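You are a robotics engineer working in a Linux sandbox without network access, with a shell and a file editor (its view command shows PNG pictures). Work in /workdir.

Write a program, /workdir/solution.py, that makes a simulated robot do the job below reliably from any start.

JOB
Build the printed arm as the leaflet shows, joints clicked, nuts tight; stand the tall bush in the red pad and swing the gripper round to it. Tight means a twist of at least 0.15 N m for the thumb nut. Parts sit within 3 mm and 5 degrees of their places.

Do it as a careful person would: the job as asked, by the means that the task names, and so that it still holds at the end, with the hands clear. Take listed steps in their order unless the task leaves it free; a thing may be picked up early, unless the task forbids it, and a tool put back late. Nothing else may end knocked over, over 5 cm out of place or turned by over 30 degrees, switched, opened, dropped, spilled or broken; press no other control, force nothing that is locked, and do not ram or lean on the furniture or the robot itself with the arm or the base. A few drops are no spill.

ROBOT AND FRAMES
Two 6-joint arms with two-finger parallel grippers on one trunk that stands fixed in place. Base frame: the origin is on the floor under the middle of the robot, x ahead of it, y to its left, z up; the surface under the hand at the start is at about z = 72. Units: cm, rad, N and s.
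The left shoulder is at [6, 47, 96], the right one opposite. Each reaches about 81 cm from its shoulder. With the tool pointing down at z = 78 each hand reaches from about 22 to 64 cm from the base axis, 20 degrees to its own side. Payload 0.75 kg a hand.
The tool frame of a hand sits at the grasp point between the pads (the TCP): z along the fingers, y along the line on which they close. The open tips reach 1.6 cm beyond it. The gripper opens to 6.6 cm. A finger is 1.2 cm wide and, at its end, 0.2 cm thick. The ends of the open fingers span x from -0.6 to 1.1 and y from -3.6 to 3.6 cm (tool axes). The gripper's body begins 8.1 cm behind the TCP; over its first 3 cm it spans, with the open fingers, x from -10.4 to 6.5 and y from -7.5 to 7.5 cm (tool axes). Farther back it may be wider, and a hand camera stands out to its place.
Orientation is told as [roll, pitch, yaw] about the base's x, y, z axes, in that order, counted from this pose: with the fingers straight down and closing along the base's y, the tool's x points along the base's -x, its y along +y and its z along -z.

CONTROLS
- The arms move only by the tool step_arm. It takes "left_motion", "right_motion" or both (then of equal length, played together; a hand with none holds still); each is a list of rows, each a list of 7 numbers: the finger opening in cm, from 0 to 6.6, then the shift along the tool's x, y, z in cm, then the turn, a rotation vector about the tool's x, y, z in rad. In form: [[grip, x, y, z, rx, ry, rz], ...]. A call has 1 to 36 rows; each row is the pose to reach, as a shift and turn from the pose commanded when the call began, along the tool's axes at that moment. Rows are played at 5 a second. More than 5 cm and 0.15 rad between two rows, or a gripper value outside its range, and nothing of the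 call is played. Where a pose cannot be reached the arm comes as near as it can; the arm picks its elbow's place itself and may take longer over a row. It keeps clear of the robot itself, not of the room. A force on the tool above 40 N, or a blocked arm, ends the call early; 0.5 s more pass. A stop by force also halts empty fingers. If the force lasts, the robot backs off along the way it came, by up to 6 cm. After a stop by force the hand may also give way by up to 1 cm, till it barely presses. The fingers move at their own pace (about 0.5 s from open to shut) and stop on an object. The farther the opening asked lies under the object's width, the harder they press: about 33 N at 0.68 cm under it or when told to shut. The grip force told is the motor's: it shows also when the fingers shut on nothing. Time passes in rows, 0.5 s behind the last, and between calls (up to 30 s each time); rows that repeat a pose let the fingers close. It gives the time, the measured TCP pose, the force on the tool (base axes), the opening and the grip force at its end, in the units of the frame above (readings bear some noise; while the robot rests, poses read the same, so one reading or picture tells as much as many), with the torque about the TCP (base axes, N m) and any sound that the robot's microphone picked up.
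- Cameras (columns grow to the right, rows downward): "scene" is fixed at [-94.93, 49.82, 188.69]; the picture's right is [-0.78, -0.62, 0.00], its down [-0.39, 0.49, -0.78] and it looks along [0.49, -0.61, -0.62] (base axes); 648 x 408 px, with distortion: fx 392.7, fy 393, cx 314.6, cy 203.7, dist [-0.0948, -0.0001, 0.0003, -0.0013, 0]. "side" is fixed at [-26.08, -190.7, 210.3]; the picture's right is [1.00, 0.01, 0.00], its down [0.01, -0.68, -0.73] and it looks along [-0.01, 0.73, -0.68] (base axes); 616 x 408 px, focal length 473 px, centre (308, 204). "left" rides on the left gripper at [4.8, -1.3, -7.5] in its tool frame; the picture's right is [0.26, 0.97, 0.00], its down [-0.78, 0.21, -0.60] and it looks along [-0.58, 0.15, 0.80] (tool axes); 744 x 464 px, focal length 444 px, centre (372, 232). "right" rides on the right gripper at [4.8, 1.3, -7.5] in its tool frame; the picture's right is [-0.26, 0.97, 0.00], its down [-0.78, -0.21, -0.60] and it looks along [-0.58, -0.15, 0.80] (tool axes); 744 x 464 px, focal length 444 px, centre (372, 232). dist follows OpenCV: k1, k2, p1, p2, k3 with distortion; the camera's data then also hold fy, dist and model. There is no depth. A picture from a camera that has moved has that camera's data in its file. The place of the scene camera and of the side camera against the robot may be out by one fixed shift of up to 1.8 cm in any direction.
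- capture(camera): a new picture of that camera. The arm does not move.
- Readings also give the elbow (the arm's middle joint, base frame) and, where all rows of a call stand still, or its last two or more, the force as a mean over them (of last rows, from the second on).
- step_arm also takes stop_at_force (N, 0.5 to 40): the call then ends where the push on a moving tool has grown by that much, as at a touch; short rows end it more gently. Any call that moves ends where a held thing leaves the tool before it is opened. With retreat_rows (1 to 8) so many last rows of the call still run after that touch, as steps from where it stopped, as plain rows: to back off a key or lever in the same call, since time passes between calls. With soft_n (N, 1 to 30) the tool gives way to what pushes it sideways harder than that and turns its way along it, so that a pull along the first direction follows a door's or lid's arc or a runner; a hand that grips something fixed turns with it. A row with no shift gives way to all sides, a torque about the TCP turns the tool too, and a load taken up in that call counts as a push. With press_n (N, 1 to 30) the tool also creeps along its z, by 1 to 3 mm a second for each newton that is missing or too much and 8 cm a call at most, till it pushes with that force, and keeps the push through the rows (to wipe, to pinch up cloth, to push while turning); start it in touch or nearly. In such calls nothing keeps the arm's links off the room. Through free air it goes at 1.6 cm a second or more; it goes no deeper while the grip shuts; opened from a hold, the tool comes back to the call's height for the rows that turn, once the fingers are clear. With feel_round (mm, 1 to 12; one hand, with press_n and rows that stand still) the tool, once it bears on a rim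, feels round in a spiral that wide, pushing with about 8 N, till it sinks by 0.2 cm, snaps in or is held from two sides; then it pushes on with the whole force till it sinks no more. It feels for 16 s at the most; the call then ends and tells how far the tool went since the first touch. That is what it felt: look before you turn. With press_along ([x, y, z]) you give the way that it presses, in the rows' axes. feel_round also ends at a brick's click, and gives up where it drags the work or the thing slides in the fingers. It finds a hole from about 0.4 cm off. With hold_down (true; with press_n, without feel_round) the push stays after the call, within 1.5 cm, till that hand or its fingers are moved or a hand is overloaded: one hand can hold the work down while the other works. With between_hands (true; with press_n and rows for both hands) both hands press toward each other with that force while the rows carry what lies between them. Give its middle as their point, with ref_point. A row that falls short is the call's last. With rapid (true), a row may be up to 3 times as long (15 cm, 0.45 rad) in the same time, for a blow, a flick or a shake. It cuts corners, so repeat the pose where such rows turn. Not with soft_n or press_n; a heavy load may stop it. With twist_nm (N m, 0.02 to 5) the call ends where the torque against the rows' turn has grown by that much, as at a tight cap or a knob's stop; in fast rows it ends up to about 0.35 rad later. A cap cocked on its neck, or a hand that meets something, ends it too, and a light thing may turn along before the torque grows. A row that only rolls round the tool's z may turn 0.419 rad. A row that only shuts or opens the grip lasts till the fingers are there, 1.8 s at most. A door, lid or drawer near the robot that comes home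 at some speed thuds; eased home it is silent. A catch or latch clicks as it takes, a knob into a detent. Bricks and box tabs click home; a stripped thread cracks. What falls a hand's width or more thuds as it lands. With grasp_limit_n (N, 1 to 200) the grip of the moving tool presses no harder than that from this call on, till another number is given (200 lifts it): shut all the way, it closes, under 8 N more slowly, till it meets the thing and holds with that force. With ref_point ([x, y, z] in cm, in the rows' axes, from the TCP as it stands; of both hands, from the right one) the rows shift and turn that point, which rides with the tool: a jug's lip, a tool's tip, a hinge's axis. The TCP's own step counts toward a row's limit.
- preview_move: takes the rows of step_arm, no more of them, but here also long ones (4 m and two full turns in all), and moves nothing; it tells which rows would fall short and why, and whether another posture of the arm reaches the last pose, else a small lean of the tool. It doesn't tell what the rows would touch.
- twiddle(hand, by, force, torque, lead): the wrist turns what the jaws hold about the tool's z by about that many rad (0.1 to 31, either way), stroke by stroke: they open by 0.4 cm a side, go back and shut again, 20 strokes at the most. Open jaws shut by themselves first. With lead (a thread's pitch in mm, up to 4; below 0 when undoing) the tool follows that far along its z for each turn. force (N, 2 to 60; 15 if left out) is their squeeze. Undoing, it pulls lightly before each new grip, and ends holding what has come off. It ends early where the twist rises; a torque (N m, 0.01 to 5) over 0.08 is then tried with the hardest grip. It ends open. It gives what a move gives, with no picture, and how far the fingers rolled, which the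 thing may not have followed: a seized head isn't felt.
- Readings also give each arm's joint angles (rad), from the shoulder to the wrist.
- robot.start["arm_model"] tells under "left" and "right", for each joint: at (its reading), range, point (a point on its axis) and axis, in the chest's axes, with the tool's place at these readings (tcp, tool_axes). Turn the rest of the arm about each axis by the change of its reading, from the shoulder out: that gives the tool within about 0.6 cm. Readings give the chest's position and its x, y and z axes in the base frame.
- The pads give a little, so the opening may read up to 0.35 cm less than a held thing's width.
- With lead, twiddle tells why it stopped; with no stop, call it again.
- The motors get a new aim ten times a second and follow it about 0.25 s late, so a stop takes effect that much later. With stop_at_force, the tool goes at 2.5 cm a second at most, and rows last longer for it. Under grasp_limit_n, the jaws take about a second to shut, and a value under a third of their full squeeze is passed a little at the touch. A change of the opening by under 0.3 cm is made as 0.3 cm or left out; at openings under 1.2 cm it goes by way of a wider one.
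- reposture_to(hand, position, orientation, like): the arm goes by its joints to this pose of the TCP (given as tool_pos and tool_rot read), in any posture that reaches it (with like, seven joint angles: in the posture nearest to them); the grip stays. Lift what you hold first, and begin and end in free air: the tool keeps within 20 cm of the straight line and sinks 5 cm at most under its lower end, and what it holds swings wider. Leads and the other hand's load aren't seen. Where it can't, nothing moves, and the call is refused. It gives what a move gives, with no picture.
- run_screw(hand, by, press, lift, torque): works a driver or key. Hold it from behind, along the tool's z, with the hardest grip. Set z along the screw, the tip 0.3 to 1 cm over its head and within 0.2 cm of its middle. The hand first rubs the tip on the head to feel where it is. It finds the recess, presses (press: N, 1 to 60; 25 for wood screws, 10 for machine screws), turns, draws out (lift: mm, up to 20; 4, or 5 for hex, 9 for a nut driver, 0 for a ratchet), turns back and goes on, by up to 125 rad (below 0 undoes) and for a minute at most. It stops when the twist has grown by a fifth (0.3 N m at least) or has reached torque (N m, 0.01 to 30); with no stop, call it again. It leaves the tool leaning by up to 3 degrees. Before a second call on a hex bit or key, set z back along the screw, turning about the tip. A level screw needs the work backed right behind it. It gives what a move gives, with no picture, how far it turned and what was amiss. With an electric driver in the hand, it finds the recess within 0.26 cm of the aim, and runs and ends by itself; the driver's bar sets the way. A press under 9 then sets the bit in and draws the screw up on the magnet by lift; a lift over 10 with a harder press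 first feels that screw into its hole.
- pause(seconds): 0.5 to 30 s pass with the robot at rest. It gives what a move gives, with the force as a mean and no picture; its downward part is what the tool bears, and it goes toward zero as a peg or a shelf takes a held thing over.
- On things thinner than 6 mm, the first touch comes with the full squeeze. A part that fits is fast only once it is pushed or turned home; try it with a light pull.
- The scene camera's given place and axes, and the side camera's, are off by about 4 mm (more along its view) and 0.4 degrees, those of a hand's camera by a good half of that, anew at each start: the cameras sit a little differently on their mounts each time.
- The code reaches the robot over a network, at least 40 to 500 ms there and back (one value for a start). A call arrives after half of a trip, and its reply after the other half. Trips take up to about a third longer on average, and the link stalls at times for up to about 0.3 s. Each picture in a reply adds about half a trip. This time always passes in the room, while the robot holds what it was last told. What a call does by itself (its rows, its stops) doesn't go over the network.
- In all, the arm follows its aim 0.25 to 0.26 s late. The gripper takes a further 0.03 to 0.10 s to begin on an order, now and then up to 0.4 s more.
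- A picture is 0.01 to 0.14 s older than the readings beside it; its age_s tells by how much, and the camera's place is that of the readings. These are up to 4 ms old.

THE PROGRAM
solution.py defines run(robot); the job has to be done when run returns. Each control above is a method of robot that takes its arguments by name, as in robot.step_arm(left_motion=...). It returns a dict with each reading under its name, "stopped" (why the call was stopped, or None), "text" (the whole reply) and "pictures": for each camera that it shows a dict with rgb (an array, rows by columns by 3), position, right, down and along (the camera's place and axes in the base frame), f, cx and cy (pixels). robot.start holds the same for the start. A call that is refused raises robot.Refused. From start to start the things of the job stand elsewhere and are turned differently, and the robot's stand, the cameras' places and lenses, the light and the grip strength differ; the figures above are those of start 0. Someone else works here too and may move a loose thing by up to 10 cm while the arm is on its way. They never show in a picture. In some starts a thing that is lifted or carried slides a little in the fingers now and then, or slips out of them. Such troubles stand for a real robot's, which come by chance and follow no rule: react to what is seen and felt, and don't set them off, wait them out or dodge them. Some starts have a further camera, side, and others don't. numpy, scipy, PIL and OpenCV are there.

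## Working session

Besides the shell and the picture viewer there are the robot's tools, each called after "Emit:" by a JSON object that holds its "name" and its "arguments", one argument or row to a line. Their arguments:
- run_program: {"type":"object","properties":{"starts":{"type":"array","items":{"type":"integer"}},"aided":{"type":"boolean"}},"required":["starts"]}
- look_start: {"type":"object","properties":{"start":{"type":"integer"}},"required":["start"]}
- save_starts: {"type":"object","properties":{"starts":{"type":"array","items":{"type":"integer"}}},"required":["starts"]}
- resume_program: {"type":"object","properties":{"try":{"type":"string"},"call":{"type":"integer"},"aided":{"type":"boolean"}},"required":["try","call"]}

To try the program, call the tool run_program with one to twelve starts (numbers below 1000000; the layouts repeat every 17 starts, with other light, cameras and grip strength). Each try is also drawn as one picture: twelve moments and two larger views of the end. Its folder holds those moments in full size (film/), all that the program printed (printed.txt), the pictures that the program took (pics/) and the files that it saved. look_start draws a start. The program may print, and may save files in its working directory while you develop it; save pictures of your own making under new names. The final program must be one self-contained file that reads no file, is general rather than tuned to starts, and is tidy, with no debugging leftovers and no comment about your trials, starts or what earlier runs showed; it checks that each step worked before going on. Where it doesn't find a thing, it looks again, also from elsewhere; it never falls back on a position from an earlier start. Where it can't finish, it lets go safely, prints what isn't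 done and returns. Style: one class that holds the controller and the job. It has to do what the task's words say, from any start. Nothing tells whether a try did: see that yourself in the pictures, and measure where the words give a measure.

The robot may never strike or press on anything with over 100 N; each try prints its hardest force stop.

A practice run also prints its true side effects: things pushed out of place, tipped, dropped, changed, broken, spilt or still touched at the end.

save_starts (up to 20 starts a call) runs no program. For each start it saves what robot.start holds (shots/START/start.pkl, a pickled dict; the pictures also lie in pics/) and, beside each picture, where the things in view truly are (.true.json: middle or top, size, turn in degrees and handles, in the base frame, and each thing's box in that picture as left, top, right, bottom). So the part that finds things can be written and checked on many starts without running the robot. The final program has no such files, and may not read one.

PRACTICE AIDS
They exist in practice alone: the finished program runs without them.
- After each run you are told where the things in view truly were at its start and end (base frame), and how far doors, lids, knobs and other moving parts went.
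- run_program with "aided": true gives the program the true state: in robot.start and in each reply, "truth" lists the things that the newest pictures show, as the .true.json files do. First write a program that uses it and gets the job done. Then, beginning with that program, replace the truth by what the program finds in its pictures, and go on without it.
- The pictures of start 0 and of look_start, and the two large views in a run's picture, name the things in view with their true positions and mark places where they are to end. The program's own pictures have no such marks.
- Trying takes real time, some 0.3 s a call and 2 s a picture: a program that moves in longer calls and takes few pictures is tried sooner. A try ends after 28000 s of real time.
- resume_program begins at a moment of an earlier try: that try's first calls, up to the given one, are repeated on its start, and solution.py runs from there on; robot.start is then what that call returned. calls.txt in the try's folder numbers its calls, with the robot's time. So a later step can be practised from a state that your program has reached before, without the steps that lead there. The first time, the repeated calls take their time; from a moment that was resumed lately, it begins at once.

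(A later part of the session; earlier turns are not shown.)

```bash
cd /workdir; sed -n 1,300p src/p6.py
```

```text
    # -------------------------------------------------------------- putting things in place

    def miss(self, task):
        """The twist from a seat to its thing."""
        return twist_of(inverse(task.seat) @ self.between(task.parent, task.name))

    def tool_for(self, task, height):
        """The tool's pose that brings a held thing to a height above its seat."""
        return self.pose(task.parent) @ task.seat @ shift(z=height) @ self.between(task.name, task.hand)

    def watch(self, task, hands=None):
        """Looks with the cameras that attend a task; gives the best score of its thing."""
        best = 0
        for hand in hands or task.eyes:
            view = self.snap(hand)
            if self.borne(task.parent):
                self.find_hub(view)
            best = max(best, self.study(view, [task.parent, task.name]).get(task.name, 0))
        return best

    def post(self, task, name, *others):
        """Brings the other hand's camera to where it best sees how a thing stands to others."""
        pose = self.outlook(OTHER[task.hand], name, others)
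        task.eyes = [task.hand]
        if pose is not None:
            with suppress(Setback):
                self.travel(OTHER[task.hand], pose, OPEN, insist=False)
                task.eyes.append(OTHER[task.hand])
                self.watch(task, task.eyes[1:])
        if self.nodes[task.name].lost:
            raise Setback(f"the {kind_of(task.name)} has fallen")

    def lower(self, task, height, patience=4, aside=(0, 0, 0)):
        axis = -(self.pose(task.parent) @ task.seat)[:3, 2]
        goal = shift(*aside) @ self.tool_for(task, 0)
        return self.advance(task.hand, goal, self.between(task.hand, task.name)[:3, 3], axis, height, patience)

    def upstream(self, task):
        """A small shift against the way in which the soft waist lets a blocked thing slide aside."""
        seat = self.pose(task.parent) @ task.seat
        soft = unit(np.cross(Z, seat[:3, 3] - self.arms[task.hand].shoulder))
        share = -soft @ seat[:3, 2]
        return 0.2 * share * (soft + share * seat[:3, 2])

    def jostle(self, task, amount=1.0):
        """Takes in that a touch may have turned the hub and shifted a thing in the jaws."""
        self.swivel(0, 0.02 * amount)
        if self.nodes[task.name].parent == task.hand:
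            pinch = self.between(task.name, task.hand) @ shift(*PINCH)
            self.loosen(task.name, amount * np.array([0.05, 0.02, 0.05, 0.01, 0.03, 0.01]), pinch)

    def thrust(self, task, force):
        """A push toward a seat; a level one leans the hub on its stop and spares the arm's soft waist."""
        way, point = -(self.pose(task.parent) @ task.seat)[:3, 2], self.pose(task.name)[:3, 3]
        if abs(way[2]) > 0.5:
            return force * way
        lever, soft = (np.cross(Z, point - axis) for axis in (self.pose("hub")[:3, 3], self.arms[task.hand].shoulder))
        push, across = force * (way + 0.5 * lever / (lever @ lever)), soft - (soft @ way) * way
        return push - (push @ soft - np.clip(push @ soft, -WAIST_TORQUE, WAIST_TORQUE)) * across / (across @ across)

    def rock(self, task, force):
        """Keeps pushing a held thing while it is tipped round in a shrinking spiral, so that it doesn't bind."""
        pose, tool = self.pose(task.name), self.tool_for(task, self.miss(task)[2] - 0.3)
        tips = [turn(size * np.array([np.cos(n), np.sin(n), 0])) for n, size in enumerate(np.linspace(0.045, 0, 14))]
        return self.sweep(task.hand, [pose @ tip @ inverse(pose) @ tool for tip in tips], self.arms[task.hand].rest, self.thrust(task, force), 0.2)

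    def press(self, task, least, most):
        """Pushes a held thing toward its seat, harder each time that it stalls."""
        forces = [force for force in (2, 5, *range(FIRM, 30, 3)) if least <= force <= most]
        for _ in range(30):
            height = self.miss(task)[2]
            reply = self.bear(task.hand, self.tool_for(task, height - 0.3), self.thrust(task, forces[0]), self.pose(task.name)[:3, 3])
            self.trace2(task, "bear %d" % forces[0], reply)
            if height - self.miss(task)[2] < 0.06:
                if most > FIRM and forces[0] >= most - 12 and not self.sounds and not reply["stopped"]:
                    reply = self.rock(task, forces[0])
                    self.trace2(task, "rock %d" % forces[0], reply)
                forces.pop(0)
            miss = self.miss(task)
            if not forces or self.sounds or reply["stopped"] or norm(miss[:2]) > 0.45 or miss[2] < -0.6:
                break
        self.bear(task.hand, self.pose(task.hand), 0 * Z, self.pose(task.name)[:3, 3], 0.3)
        if "pop" in self.sounds:
            raise RuntimeError(f"a joint came apart when the {task.kind} was pressed")
        self.jostle(task)
        self.loosen(task.name, [0, 0, min(0, self.miss(task)[2] + 0.15), 0, 0, 0])
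        self.watch(task)
        self.trace2(task, "looked")

    def slide_in(self, task, height, way):
        """Gets a held thing into a gap with sharp edges: sets it down short of the gap, leaning
        forward, and slides it along its line till its leading edge is caught and the rest follows."""
        seat = self.pose(task.parent) @ task.seat
        leaning, across = amended(task), np.cross(Z, way)
        if self.miss(task)[2] < height + 0.3:
            self.glide(task.hand, self.tool_for(task, height + 0.6))
        leaning.seat = shift(*task.seat[:3, 3] + height * Z - 0.17 * way) @ turn(0.08 * across) @ shift(z=-height)
        self.lower(leaning, height + 0.45)
        self.watch(task)
        self.trace2(task, "leaning")
        self.lower(leaning, height - 0.2, patience=2)
        leaning.seat = shift(*0.25 * way) @ leaning.seat
        for force in np.arange(0, 6, 0.6):
            miss = self.miss(task)
            self.trace2(task, "slide %.1f" % force)
            if miss[2] < height - 0.35 or miss[:3] @ way > 0.3:
                break
            leaning.seat = shift(*-0.6 * np.clip(miss[:3] @ across, -0.15, 0.15) * across) @ leaning.seat
            self.bear(task.hand, self.tool_for(leaning, miss[2] - 0.3), seat[:3, :3] @ (force * way - 3 * Z), self.pose(task.name)[:3, 3])
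        self.jostle(task)
        self.watch(task)
        self.trace2(task, "looked")
        self.bear(task.hand, self.pose(task.hand), 0 * Z, self.pose(task.name)[:3, 3], 0.3)
        return self.miss(task)[2] < height - 0.25

    def trace2(self, *values):
        pass

    def trace3(self, *values):
        pass

    def bring(self, task):
        """Carries a held thing to just above its seat."""
        self.park(OTHER[task.hand])
        self.travel(task.hand, self.tool_for(task, task.free + HOVER))
        self.check_hold(task.hand, task.name)

    def fits(self, task):
        """Whether a thing, as it now sits in the jaws, can still be brought to its seat."""
        joints = along(self.arms[task.hand].shoulder, [self.tool_for(task, height) for height in (0, task.free + 1.3)], self.joints(task.hand))
        return (min(slack(self.reading_for(task.hand, angles)) for angles in joints) > -0.05
                and self.room(task.hand, joints, self.obstacles()).min() > -0.03)

    def insert(self, task):
        """Carries a held thing to its seat, pushes it home and lets go."""
        self.bring(task)
        home, clicks = THREAD * ("nut" in task.kind), task.push > FIRM
        for attempt in range(4 if clicks else 6):
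            if self.borne(self.nodes[task.parent].parent):
                self.loosen(task.parent, [0.04, 0.04, 0.04, 0.006, 0.006, 0.006], shift(*task.seat[:3, 3]))
            if not attempt:
                self.post(task, task.name, task.parent)
            self.lower(task, task.free + 0.7)
            self.watch(task)
            if attempt or np.diag(self.doubt_between(task.parent, task.name))[:2].max() > 0.07 ** 2:
                self.post(task, task.name, task.parent)
            self.trace2(task, "above")
            self.sounds.clear()
            if all(any(self.slide_in(task, *ledge) for _ in range(4)) for ledge in task.ledges):
                self.lower(task, 0.3 if task.ledges else max(home + 0.1, task.free - 0.5), 3, self.upstream(task))
                self.trace2(task, "lowered")
                self.press(task, 0, min(FIRM, task.push))
            if clicks and not self.sounds and self.miss(task)[2] < task.free - 0.35:
                self.press(task, FIRM, task.push)
            miss = self.miss(task)
            if "snap" in self.sounds if clicks else miss[2] < home + (0.12 if home else 0.3) and norm(miss[:2]) < 0.3:
                return self.release(task)
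            self.glide(task.hand, self.tool_for(task, task.free + 1.3))
            self.jostle(task, 2)
            if not self.fits(task):
                break
        raise Setback(f"the {task.kind} doesn't go on")

    def lay(self, task):
        """Carries a held thing to a spot on the table and leaves it there."""
        task.eyes = [task.hand]
        self.sounds.clear()
        self.bring(task)
        self.lower(task, 0.1, patience=2)
        self.press(task, 0, task.push)
        self.release(task)

    def release(self, task):
        """Lets go of a thing at its seat, draws the hand back and looks whether the thing stays."""
        hand, name, node = task.hand, task.name, self.nodes[task.name]
        self.attach(name, task.parent)
        node.seat, self.rests[name] = task.seat, [node.kind.rest]
        self.grip(hand, min(OPEN, self.arms[hand].opening + 0.6))
        self.loosen(name, [0.05, 0.05, 0.1, 0.02, 0.02, 0.02])
        if task.parent == "table":
            pose = self.between("table", name)
            self.loosen(name, [0.1, 0.1, 0.2, 0.1, 0.1, 0.03])
            self.learn("table", name, shift(*pose[:2, 3]) @ turn(bearing(pose[:3, 0]) * Z) @ node.kind.rest,
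                       np.diag([0, 0, 1, 1, 1, 0] / ON_TABLE ** 2))
        self.glide(hand, self.pose(hand) @ shift(z=-4))
        score = self.watch(task)
        self.trace2(task, "released")
        self.trace2(task, "score %.2f" % score)
        if node.lost or score < GOOD and task.push <= FIRM:
            self.seek(task)

    def seek(self, task):
        """Looks over the table for a thing that doesn't show well at its seat."""
        pose = self.between(task.parent, task.name)
        self.lose(task.name)
        self.survey([task.name])
        if task.name in self.things():
            raise Setback(f"the {task.kind} has fallen")
        self.put(task.name, task.parent, pose, [0.1, 0.1, 0.1, 0.02, 0.02, 0.02])

    # -------------------------------------------------------------- nuts

    def strokes_for(self, name, point):
        """The hand, its tilt and the azimuths with which a nut at a point gets the longest stroke."""
        obstacles = self.obstacles([name])
        for spare, fewest in ((0.12, 7), (0.09, 7), (0.06, 5)):
            ways = []
            for hand, tilt in product(self.arms, np.radians([22, 30, 38, 46, 54, 60])):
                azimuths = bearing(point - self.arms[hand].shoulder) + np.radians(np.arange(72, -73, -6))
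                tools = np.array([pinching(point, azimuth, tilt) for azimuth in azimuths])
                costs = sum(self.ease(hand, shift(z=rise) @ tools, NUT_OPENING, obstacles, 0.27, spare) for rise in (0, 1.2))
                for span in np.split(np.arange(len(costs)), np.flatnonzero(costs == np.inf)):
                    span = span[costs[span] < np.inf]
                    if len(span) >= fewest:
                        ways.append((len(span) - 6 * tilt, hand, tilt, azimuths[span]))
            if ways:
                return max(ways, key=lambda way: way[0])[1:]
        raise RuntimeError(f"no room to turn the {kind_of(name)}")

    def sweep(self, hand, poses, rest, force=None, pace=1.0, grip=None):
        """Turns the tool through poses, with the joints' friction allowed for."""
        joints, point = self.joints(hand), carry(poses[0], PINCH)
        path = list(along(self.arms[hand].shoulder, poses, joints))
        corners = [self.reading_for(hand, angles) + rest + FRICTION * np.clip((angles - before) / 0.01, -1, 1)
                   + (0 if force is None else self.strain(hand, angles, force, point)) for before, angles in zip([joints] + path, path)]
        return self.follow(hand, corners, pace, grip, touching=force is not None, rapid=pace > 1)

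    def stroke(self, task, path, rest, stage, lean):
        """Turns a gripped nut along a path, stage by stage, while the hand leans the hub on its stop.

        Gives the twist after each stage, the poses that were gone through, and the angle about the
        hub's axis by which the hand was carried off, if that ended the stroke.
        """
        hand, twists = task.hand, []
        lever = np.cross(Z, (self.pose(task.name) - self.pose("hub"))[:3, 3])
        down = 3 if self.miss(task)[2] > THREAD - 0.1 else 1
        lean, start = lean * lever / (lever @ lever) - down * Z, carry(self.pose(hand), PINCH)
        for end in range(stage, len(path), stage):
            reply = self.sweep(hand, path[end - stage:end + 1], rest, lean, 1.8)
            twists.append(np.dot(reply[hand + "_moment"], path[end][:3, 2]) / path[end][2, 2])
            slid = carry(self.pose(hand), PINCH) - start
            if norm(slid[:2]) > DRAG:
                break
        self.arms[hand].rest = rest
        self.bear(hand, self.pose(hand), 0 * Z, self.pose(task.name)[:3, 3], 1.0)
        self.trace2(task, "end %s slid %s" % (np.round(twists, 2), (10 * slid).round(1)))
        return twists, end, slid @ lever / (lever @ lever) * (norm(slid[:2]) > DRAG)

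    def steady(self, hand, poses):
        """Has a hand hold the column, clear of the poses that the other will go through; gives its grip."""
        others = [body for pose in thin(np.array(poses), 6) for body in self.arm_bodies(OTHER[hand], pose)]
        grips = self.column_grips(hand)
        for grip in grips:
            grip.cost += 6 / max(0.01, self.room(hand, backward(self.arms[hand].shoulder, grip.tool)[None], others, 4.0, enough=4)[0])
        grip = min(grips, key=lambda grip: grip.cost, default=None)
        if grip and grip.cost < 10:
            self.take_column(grip)
            return grip

    def tighten(self, task):
        """Turns a nut down till two strokes running meet the twist of a tight nut, or well past its seat."""
        name, node = task.name, self.nodes[task.name]
        hand, tilt, azimuths = self.strokes_for(name, (self.pose(task.parent) @ task.seat)[:3, 3])
        arm, astray, free, firm, beyond, misses = self.arms[hand], True, [], 0, 0.0, 0
        task.hand, task.eyes = hand, [hand]
        self.put(name, task.parent, task.seat @ shift(z=self.miss(task)[2]), [0.02, 0.02, 0.05, 0.01, 0.01, 0.01])

        def poses():
            return [pinching(self.pose(name)[:3, 3], azimuth, tilt) for azimuth in azimuths]

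        def off():
            return norm(carry(self.pose(hand), PINCH) - carry(poses()[0], PINCH))

        self.trace2(task, "strokes %s %.0f %s" % (hand, np.degrees(tilt), np.degrees(azimuths[[0, -1]])))
        self.park(hand)
        helper = self.steady(OTHER[hand], poses()) if task.parent == "bracket" else self.park(OTHER[hand])
        lean = 0 if helper else LEAN
        for count in range(int(30 * PI / np.ptp(azimuths))):
            if astray:
                self.travel(hand, shift(z=2.5) @ poses()[0], NUT_OPENING, insist=not helper)
                self.watch(task)
                self.advance(hand, poses()[0], PINCH, -Z)
                rest = arm.rest
            elif count % 4 == 0 or free:
                self.watch(task)
            height, end, misses = self.miss(task)[2], 0, misses + 1
            if off() < 0.45:
                self.grip(hand, 0)
            if abs(arm.opening - 2.07) < 0.2:
                staged, misses = bool(free) or height < 0.17, 0
                twists, end, carried = self.stroke(task, poses(), rest, *((3, lean) if staged else (len(azimuths) - 1, lean / 3)))
                if staged and len(free) < 3:
                    free.append(np.mean(twists))
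                hard = carried < 0 or carried and helper or staged and np.mean(twists) > np.mean(free) + TWIST
                firm = firm + 1 if hard and height < 0.08 else 0
                sunk = PITCH * (azimuths[0] - azimuths[end]) / 2 / PI
                beyond = beyond + sunk if height < 0.04 else 0
                node.local = node.local @ shift(z=-np.clip(height, 0, sunk))
                self.loosen(name, [0, 0, 0.01, 0, 0, 0])
```

```bash
cd /workdir; sed -n 300,600p src/p6.py; cat dev/harness.py dev/main.py
```

```text
                self.loosen(name, [0, 0, 0.01, 0, 0, 0])
                if staged:
                    self.grip(hand, NUT_OPENING)
                if carried and not helper:
                    self.swivel(carried, 0.4 * carried)
                    self.watch(task)
            elif misses > 2 and arm.opening < 1.2:
                self.lose(name)
                raise Setback(f"the {task.kind} has come off its stud")
            elif misses > 5:
                raise Setback(f"the jaws keep missing the {task.kind}")
            else:
                self.swivel(0, 0.1)
            self.jostle(task, 0.5)
            if firm == 2 or beyond > 1.5 * PITCH:
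                break
            self.sweep(hand, poses()[end::-1], rest, None, 1.8, NUT_OPENING)
            rest, astray = (rest + arm.rest) / 2, off() > 0.35 or not end
            self.trace2(task, "back %.1f firm %d" % (10 * off(), firm))
            if astray:
                self.glide(hand, shift(z=2) @ self.pose(hand))
        self.glide(hand, shift(z=3) @ self.pose(hand), grip=NUT_OPENING)
        if helper:
            self.leave_column(helper)
        self.loosen(name, [0, 0, 0.1, 0, 0, 0])
        for clamped in ("clamp", "motor") if task.parent == "bracket" else ():
            self.put(clamped, "bracket", self.nodes[clamped].seat, [0.04, 0.04, 0.05, 0.015, 0.015, 0.015])
        self.watch(task)
        self.trace2(task, "looked")
        if not (firm == 2 or beyond > 1.5 * PITCH) or self.miss(task)[2] > 0.12:
            raise Setback(f"the {task.kind} isn't tight")

    # -------------------------------------------------------------- swinging the arm

    def swung(self, angle, pose):
        """A pose, turned about the hub's axis."""
        return self.pose("hub") @ turn(angle * Z) @ inverse(self.pose("hub")) @ pose

    def column_grips(self, hand):
        """The ways in which a hand can hold the column, with their costs and the tool's poses."""
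        grasps = [grasp for grasp in grasps_of("column") if grasp.width > 2 and grasp.tilt > 0.9]
        tools = np.array([self.pose("column") @ grasp.pose for grasp in grasps])
        obstacles = self.obstacles(["column"])
        costs = self.ease_at_work(hand, tools, 5.0, obstacles, tools @ shift(z=-APPROACH)) + self.ease(hand, tools, 5.0, obstacles, 0.2, 0.11) / 4
        return [Record(hand=hand, grasp=grasp, tool=tool, cost=cost) for grasp, tool, cost in zip(grasps, tools, costs) if cost < np.inf]

    def take_column(self, grip):
        self.park(OTHER[grip.hand])
        self.travel(grip.hand, grip.tool @ shift(z=-APPROACH), grip.grasp.opening)
        self.watch(Record(name="column", parent="foot"), [grip.hand])
        self.close_on(grip.hand, "column", grip.grasp)
        self.swivel(0, 0.03)

    def leave_column(self, grip):
        self.grip(grip.hand, grip.grasp.opening)
        self.glide(grip.hand, self.pose(grip.hand) @ shift(z=-APPROACH))
        self.swivel(0, 0.02)

    def turning_grip(self, angle):
        """The grip on the column that turns it farthest toward an angle; its span tells how far."""
        fixed = self.obstacles([name for name in self.things() if self.borne(name)])
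        grips, angles = self.column_grips("left") + self.column_grips("right"), np.sign(angle) * np.arange(0, abs(angle) + 0.15, 0.07)
        for grip in grips:
            costs = self.ease(grip.hand, [self.swung(share, grip.tool) for share in angles], 5.0, fixed, 0.5, 0.11)
            grip.span = abs(angles[np.argmax(np.r_[costs[1:], np.inf] == np.inf)])
        if not grips:
            raise RuntimeError("no way to turn the hub")
        return min(grips, key=lambda grip: grip.cost - 20 * grip.span)

    def swing(self, to_go, tolerance, sight=()):
        """Turns the hub by the column till no angle is left to go; sight is what the other camera watches."""
        for _ in range(6):
            grip = self.turning_grip(to_go())
            hand, left = grip.hand, grip.span
            task = Record(hand=hand, name="column", parent="foot", seat=self.between("foot", "column"), eyes=[hand])
            self.trace2(task, "swing %s %.1f w%.1f t%.0f r%.0f span %.0f go %.1f" % (hand, grip.cost, grip.grasp.width, np.degrees(grip.grasp.tilt), grip.grasp.roll, np.degrees(left), np.degrees(to_go())))
            self.take_column(grip)
            for _ in range(12):
                if sight and abs(to_go()) < 0.15 and len(task.eyes) == 1:
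                    self.post(task, *sight)
                self.watch(task)
                if abs(to_go()) < tolerance / 2 or left < 0.02:
                    break
                angle, before = np.sign(to_go()) * min(abs(to_go()) - 0.1 * (abs(to_go()) > 0.2), left, 0.25), self.pose(hand)
                self.glide(hand, self.swung(angle, before), push=(0 * Z, 0 * Z))
                turned = twist_of(self.pose(hand) @ inverse(before))[5]
                left -= turned * np.sign(angle)
                self.swivel(turned, 0.015 + 0.05 * abs(turned))
                self.trace2(task, "swung %.1f %.1f go %.1f" % tuple(np.degrees([angle, turned, to_go()])))
            self.leave_column(grip)
            self.watch(task)
            self.trace2(task, "swing left %.1f" % np.degrees(to_go()))
            if abs(to_go()) < tolerance:
                return task
        raise Setback("the hub doesn't get to its angle")

    def bush_angle(self):
        """How far the hub has to turn to bring the middle of the gripper to the bush."""
        middle = np.mean([carry(self.between("hub", name), [0, -5.5, 0.6]) for name in ("finger 1", "finger 2")], 0)
        return wrap(bearing(self.between("hub", "bush")[:3, 3]) - bearing(middle))

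    # -------------------------------------------------------------- ways from the table to a seat

    def spare(self, kind_):
        return [name for name in self.things() if kind_of(name) == kind_ and self.loose(name)]

    def pickings(self, name):
        """The cost of picking a thing up, for each hand and number of a grasp with which that can be done."""
        pose, grasps, obstacles, found = self.pose(name), grasps_of(kind_of(name)), self.obstacles([name]), {}
        for hand in self.arms:
            costs = self.pick_costs(hand, name, [pose])[0]
            for n in np.flatnonzero(costs < np.inf):
                shut = [shift(z=0.4) @ pose @ grasps[n].entry @ shift(z=-back) for back in (0, 3)]
                found[hand, n] = costs[n] + 0.1 * self.ease(hand, shut, grasps[n].width, obstacles, 0.2).sum() + self.failures[kind_of(name), hand, n]
        return {key: cost for key, cost in found.items() if cost < np.inf}

    def seatings(self, name, step):
        """The ways straight to a step's seat, for each hand and number of a grasp that has one."""
        seat, ways = self.pose(step.parent) @ step.seat, {}
        for hand, arm in self.arms.items():
            costs, turns = self.seat_costs(hand, name, seat, step.free)
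            costs += 12 * max(0, step.push * abs(np.cross(seat[:3, 3] - arm.shoulder, seat[:3, 2])[2]) / WAIST_TORQUE - 1)
            for n in np.flatnonzero(costs < np.inf):
                ways[hand, n] = amended(step, seat=step.seat @ turns[n], cost=costs[n] + self.failures[step.kind, hand, n], passes=[])
        return ways

    def meeting(self, name, grasps):
        """The cost and the best pose of a thing for both hands to hold it at once."""
        left, right = grasps["left"].pose, grasps["right"].pose
        across = unit(right[:3, 2] - left[:3, 2])
        ahead = unit(np.cross(across, np.cross(left[:3, 2] + 0.01 * left[:3, 0], across)))
        inward = inverse(frame(ahead, across, np.cross(ahead, across), (left[:3, 3] + right[:3, 3]) / 2))
        poses = np.array([shift(x, 0, z) @ turn(yaw * Z) @ turn(pitch * Y) @ inward
                          for (x, z), yaw, pitch in product(((33, 84), (36, 92), (40, 100)), (-0.5, 0, 0.5), np.arange(-3, 3.2, 0.45))])
        body, obstacles = self.nodes[name].kind.body, self.obstacles([name])
        costs = sum(self.ease(hand, poses @ grasp.pose @ shift(z=-back), OPEN, obstacles, spare=0.15) / 2
                    for hand, grasp in grasps.items() for back in (0, APPROACH)) + 0.05 * (poses[:, 2, 3] - 84)
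        for grasp in grasps.values():
            lever = np.cross(body.centre - carry(grasp.pose, PINCH), grasp.pose[:3, 1])
            costs += np.abs(poses[:, 2, :3] @ lever)
        costs[np.min([gaps(body, inverse(place) @ poses, other, 3) for other, place in obstacles], 0) < 2.5] = np.inf
        return costs.min(), poses[np.argmin(costs)]

    def passings(self, name, costs, ways):
        """New ways that begin with passing a thing on from one of some grasps, each with its cost, to the other hand."""
        grasps, onward, found = grasps_of(kind_of(name)), costs_of(ways), {}
        for giver, taker in OTHER.items():
            firsts, seconds = thin(ranked(costs, giver), 24), thin(ranked(onward, taker), 24)
            if len(firsts) and len(seconds):
                pair = [[grasps[n] for n in which] for which in (firsts, seconds)]
                room = apart(*pair) if giver == "left" else apart(*pair[::-1]).T
                later = np.where(room > 0, 0.3 / (np.abs(room) + 0.2), np.inf) + [onward[taker, m] for m in seconds]
                total = later + [[costs[giver, n]] for n in firsts]
                for flat in thin(np.argsort(total, None)[:min(200, np.sum(total < np.inf))], 24):
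                    n, m = firsts[flat // len(seconds)], seconds[flat % len(seconds)]
                    cost, pose = self.meeting(name, {giver: grasps[n], taker: grasps[m]})
                    way = amended(ways[taker, m], cost=cost + REGRASP + later.flat[flat], passes=[(taker, m, pose)] + ways[taker, m].passes)
                    found = merged(found, {(giver, n): way})
        return found

    def free_spots(self, name, rest):
        """Poses on the table at which a thing rests well clear of all others."""
        sort, obstacles = self.nodes[name].kind, self.obstacles([name])
        middle = shift(*-carry(rest, sort.body.centre) * [1, 1, 0]) @ rest
        yaws = np.arange(12) * PI / 6
        poses = np.array([shift(x, y, TABLE) @ turn(yaw * Z) @ middle for x, y, yaw in product(range(30, 51, 5), range(-28, 22, 6), yaws)])
        room = np.min([gaps(sort.body, inverse(place) @ poses, body, 3) for body, place in obstacles], 0)
        return poses[room > 2.5]

    def layings(self, name, costs, ways):
        """New ways that begin with laying a thing, held in one of some grasps, on a spot from which a way leads on."""
        grasps, spots = grasps_of(kind_of(name)), self.free_spots(name, self.nodes[name].kind.rest)
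        costs, later = ({key: cost for key, cost in some.items() if grasps[key[1]].from_table} for some in (costs, costs_of(ways)))
        onward, found = np.full(len(spots), np.inf), {}
        for hand in self.arms:
            which = ranked(later, hand)[:12:2]
            totals = self.pick_costs(hand, name, spots, [grasps[n] for n in which]) + [later[hand, n] for n in which]
            onward = np.minimum(onward, np.min(totals, 1, initial=np.inf))
        good = np.argsort(onward)[:np.sum(onward < np.inf)]
        good = np.r_[good[:30], thin(good[30:], 50)]
        for hand in self.arms if len(good) else ():
            which = ranked(costs, hand)
            which = np.r_[which[:8], thin(which[8:], 12)]
            for n, totals in zip(which, self.pick_costs(hand, name, spots[good], [grasps[n] for n in which]).T + onward[good]):
                found[hand, n] = Record(cost=totals.min(), parent="table", seat=shift(z=-TABLE) @ spots[good[np.argmin(totals)]],
                                        free=0.3, push=2, passes=[])
        return merged(found)

    def plan(self, step):
        """The best way toward a step: straight to the seat, else by a spot on the table or through the other hand.

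        Where the part can't be gripped at all, the plan has no holds.
        """
        names, grasps = self.spare(step.kind), grasps_of(step.kind)
        ways, picks = self.seatings(names[0], step), {name: self.pickings(name) for name in names}
        if not ways:
            raise Setback(f"no way to the seat of the {step.kind}")
        name = min(names, key=lambda name: (cheapest(picks[name], ways)[0], -len(picks[name])))
        picks = picks[name]
        usual = {(hand, n): 0.5 * (grasp.cost + grasp.tilt) for hand in self.arms for n, grasp in enumerate(grasps) if grasp.from_table}
        for widen in (None, self.passings, self.layings) if picks else ():
            ways = merged(ways, widen(name, usual, ways)) if widen else ways
            if cheapest(picks, ways)[0] > min(picks.values()) + min(costs_of(ways).values()) + REGRASP:
                ways = merged(ways, self.layings(name, picks, ways))
            if cheapest(picks, ways)[0] == np.inf:
                ways = merged(ways, self.passings(name, picks, ways))
            cost, key = cheapest(picks, ways)
            if key:
                holds = [(*key, None), *ways[key].passes]
                return amended(ways[key], kind=step.kind, name=name, cost=cost, holds=holds, hand=holds[-1][0])
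        return Record(name=name, holds=[])

    # -------------------------------------------------------------- the job

    def fetch(self, step):
        """Finds a part for a step, and carries it on: to its seat, or to a better spot on the table."""
        if not self.spare(step.kind):
            self.survey([name for name in self.missing() if kind_of(name) == step.kind][:1])
        for name in self.spare(step.kind):
            if len(self.rests[name]) > 1:
                self.inspect(name)
        if not self.spare(step.kind):
            raise Setback(f"the {step.kind} isn't to be found")
        task = self.task = self.plan(step)
        if not task.holds:
            return self.dislodge(task.name)
        self.trace2(task, "plan")
        for hand, n, pose in task.holds:
            self.failures[step.kind, hand, n] += 1
            grasp = grasps_of(step.kind)[n]
            self.pick(hand, task.name, grasp) if pose is None else self.take_over(hand, task.name, grasp, pose)
        self.trace2(task, "picked")
        self.lay(task) if task.parent == "table" else self.insert(task)

    def seated(self, step):
        """Whether the part that was last taken up is at a step's seat."""
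        return self.task and self.nodes[self.task.name].parent == step.parent

    def mount(self, step):
        """Does a step of the leaflet, or what is left of it."""
        if step.kind != "bush" and self.borne("column") and self.hub_angle() < -0.09 and not self.seated(step):
            self.swing(lambda: -self.hub_angle(), 0.04)
        for _ in range(5):
            if not self.seated(step):
                self.fetch(step)
        if not self.seated(step):
            raise Setback(f"the {step.kind} doesn't get to its seat")
        if "nut" in step.kind:
            self.tighten(self.task)

    def serve(self):
        """Swings the gripper round to the bush, and looks whether that still stands."""
        if not self.seated(STEPS[-1]):
            self.swing(lambda: -self.hub_angle(), 0.04)
            self.mount(STEPS[-1])
        self.task.eyes = self.swing(self.bush_angle, 0.015, ("bush", "finger 1", "finger 2")).eyes
        if len(self.task.eyes) > 1 and self.watch(self.task) < GOOD:
            self.seek(self.task)

    def persist(self, action, *arguments):
        """Does something; after a setback, frees the hands and tries again."""
        for attempt in range(6):
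            try:
                if attempt:
                    self.recover()
                return action(*arguments)
            except Setback as setback:
                print("Setback:", setback)
                self.trace3(setback)
        raise RuntimeError("too many setbacks")

    def work(self):
        done = 0
        try:
            self.survey(NAMES, thorough=True)
            if "stand" not in self.nodes:
                raise RuntimeError("the stand isn't to be found")
            for step in STEPS:
                self.task = None
                self.failures.clear()
                self.persist(self.mount, step)
                done += 1
            self.persist(self.serve)
            print("The arm is built, and its gripper is at the bush.")
        except (RuntimeError, self.robot.Refused) as trouble:
            print(f"Stopped: {trouble}. Not done:", *(step.kind + "," for step in STEPS[done:]), "the swing to the bush.")
        with suppress(Setback, RuntimeError, self.robot.Refused):
            self.persist(self.recover)


def run(robot):
    ArmBuilder(robot).work()

# ---------------------------------------------------------------- dev harness
import pickle, time, os, json, traceback
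np.set_printoptions(linewidth=200, suppress=True, precision=2)
class Proxy:
    def __init__(s, robot): s.r=robot; s.n=0; s.t=0; s.start=robot.start; s.Refused=robot.Refused; s.b=None; s.truth=None
    def __getattr__(s, name):
        f=getattr(s.r,name)
        def call(**k):
            s.n+=1; r=f(**k); s.t=r.get('t',s.t)
            if r.get('truth'): s.truth=r['truth']
            extra=[l for l in r['text'].split('\n') if l and not l.startswith(('left_','right_','t:','chest','left joints','right joints','stops so far'))]
            if extra and (name!='capture' or 'heard' in r['text']): s.b.log('   !',name,' | '.join(extra)[:300],[k for k in r if not k.startswith(('left','right')) and k not in('t','text','pictures','stopped','truth','chest position','chest axes')])
            return r
        return call
def overlay(view,results,S=1):
    im=cv2.resize(np.clip(view.rgb,0,255).astype(np.uint8)[:,:,::-1].copy(),None,fx=S,fy=S,interpolation=cv2.INTER_CUBIC)
    for name,r in results:
        if r is None: continue
        px,n,_=edge_terms(view,r.pose,r.edges); o,w=match(view,px,n,1.0)
        for p,ww in zip(px,w): cv2.circle(im,tuple(np.round(((p+.5)*S-.5)*16).astype(int)),14,(255,0,255) if ww>.25 else (0,255,255),-1,cv2.LINE_AA,4)
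        cv2.putText(im,'%s %.2f'%(name,r.score),tuple((np.clip(px.mean(0),[0,12],[650,460])*S).astype(int)),0,0.5,(0,0,255),1,cv2.LINE_AA)
    return im
_view_of=view_of
def view_of(p):
    v=_view_of(p); v.rgb=np.asarray(p['rgb']); v.res=[]; return v
class Dev(ArmBuilder):
    def log(s,*a):
        with open('log.txt','a') as f: print('%d %.0f'%(s.robot.n,s.robot.t),*a,file=f)
    def report(s,view,name,r):
        if r is not None: view.res.append((name,r))
    def snap(s,hand):
        s.flush(); v=super().snap(hand); v.n=s.robot.n; s.last=v; return v
    def flush(s):
        v=getattr(s,'last',None); s.last=None
        if v is not None and v.res:
            os.makedirs('ov',exist_ok=True); cv2.imwrite('ov/%04d.jpg'%v.n,overlay(v,v.res,2),[1,88])
            with open('fits.txt','a') as f: print(v.n,v.hand,'; '.join('%s %.2f n%d sc%.1f su%.1f'%(n,r.score,len(r.edges),r.scatter,r.surprise) for n,r in v.res),file=f)
    def save(s,tag=''):
        s.flush(); d={k:v for k,v in s.__dict__.items() if k not in('robot','last')}
        d['nodes']={n:Record(**{**v.__dict__,'kind':bool(v.kind)}) for n,v in s.nodes.items()}
        d['arms']={n:Record(**{**a.__dict__,'view':Record(centre=a.view.centre,focus=a.view.focus,size=a.view.size)}) for n,a in s.arms.items()}
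        os.makedirs('ck',exist_ok=True); pickle.dump(d,open('ck/%d.pkl'%s.robot.n,'wb')); s.log('CHECKPOINT',tag)
def dev_builder(robot):
    P=Proxy(robot); cfg=open('/workdir/dev/resume.txt').read().split()
    if cfg and robot.start.get('t',1)>0:
        b=Dev.__new__(Dev); b.__dict__.update(pickle.load(open('/workdir/runs/%s/ck/%s.pkl'%tuple(cfg[:2]),'rb'))); b.robot=P; P.n=int(cfg[1])
        for n,v in b.nodes.items(): v.kind=KINDS[kind_of(n)] if v.kind else None
        b.resumed=True
        for k,v in dict(sounds=set(),failures=Counter(),rests={n:[KINDS[kind_of(n)].rest] for n in NAMES}).items(): b.__dict__.setdefault(k,v)
    else: b=Dev(P); b.resumed=False
    P.b=b
    return b
def _play(s,hand,poses,grip=None,touching=False,**o):
    before=s.arms[hand].joints; r=ArmBuilder.play(s,hand,poses,grip,touching,**o)
    with open('leads.txt','a') as f: print(json.dumps([s.robot.n,hand,bool(touching),len(s.load(hand)),len(poses),list(s.arms[hand].joints),list(s.arms[hand].joints-before),list(s.lead(hand)),list(s.arms[hand].rest)]),file=f)
    return r
Dev.play=_play
def _trace(s,hand,left,side): s.log('     adv %.1f'%(left*10),side*10,'rest',(s.arms[hand].rest*1000).round(0))
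Dev.trace=_trace

def _tru(b,near):
    t=min(b.robot.truth,key=lambda t:norm(np.subtract(t['centre'],near))) if b.robot.truth else None
    return '' if not t else '%s y%s t%s'%(t['centre'],t.get('yaw'),t.get('tilt'))
def _trace2(s,task,tag,r=None):
    extra=''
    if r: extra='F %s'%np.round(r[task.hand+'_force'])
    elif tag in('above','looked','released','leaning'): extra='sd %s hub %.1f %s'%((np.sqrt(np.diag(s.doubt_between(task.parent,task.name)))*[10,10,10,57,57,57]).round(1),np.degrees(twist_of(inverse(HUB_START)@s.between('stand','hub'))[5]),_tru(s,carry(s.pose(task.name),s.nodes[task.name].kind.body.centre)))
    if tag=='plan': G=grasps_of(task.kind); extra='%s to %s %.1f '%(task.name,task.parent,task.cost)+' '.join('%s w%.1f t%d r%d%s'%(h,G[n].width,np.degrees(G[n].tilt),G[n].roll,'' if p is None else ' @%s'%p[:3,3].round()) for h,n,p in task.holds)
    if tag=='picked': extra='open %.2f inhand %s'%(s.arms[task.hand].opening,(twist_of(grasps_of(task.kind)[task.holds[-1][1]].pose@s.between(task.hand,task.name))*[10,10,10,57,57,57]).round(1))
    if tag.startswith('back'): extra=_tru(s,s.pose(task.name)[:3,3])
    m='' if tag.startswith(('plan','picked')) else (s.miss(task)*[10,10,10,57,57,57]).round(1)
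    s.log(' ',tag,m,extra)
    if tag in('picked','released'): s.phase=tag; s.save(tag+' '+task.name)
Dev.trace2=_trace2
def _trace3(s,e): s.log('  SETBACK' if isinstance(e,Exception) else '  NOTE',e)
Dev.trace3=_trace3
def run(robot):
    b=dev_builder(robot); t0=time.time()
    cfg=dict(l.split('=') for l in open('/workdir/dev/cfg.txt').read().split())
    try:
        if not b.resumed: b.survey(NAMES,True); b.done=0; b.phase=None; b.save('survey')
        if b.phase=='picked':
            try: (b.lay if b.task.parent=='table' else b.insert)(b.task)
            except Setback as e: b.trace3(e); b.persist(b.recover)
        while b.done<int(cfg.get('till',16)):
            if not b.phase: b.task=None; b.failures.clear()
            try:
                if b.done not in eval(cfg.get('skip','()')): b.persist(b.mount,STEPS[b.done])
            except RuntimeError as e:
                b.log('FAILED',e)
                if 'nut' not in STEPS[b.done].kind: raise
                b.persist(b.recover)
            b.done+=1; b.phase=None; b.save('step %d real %.0f cpu %.0f'%(b.done,time.time()-t0,time.process_time()))
        if b.done==16: b.persist(b.serve); b.log('ALL DONE')
    except Exception: b.log(traceback.format_exc()[-900:])
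    try: b.persist(b.recover)
    except Exception: b.log(traceback.format_exc()[-900:])
    b.flush()
```

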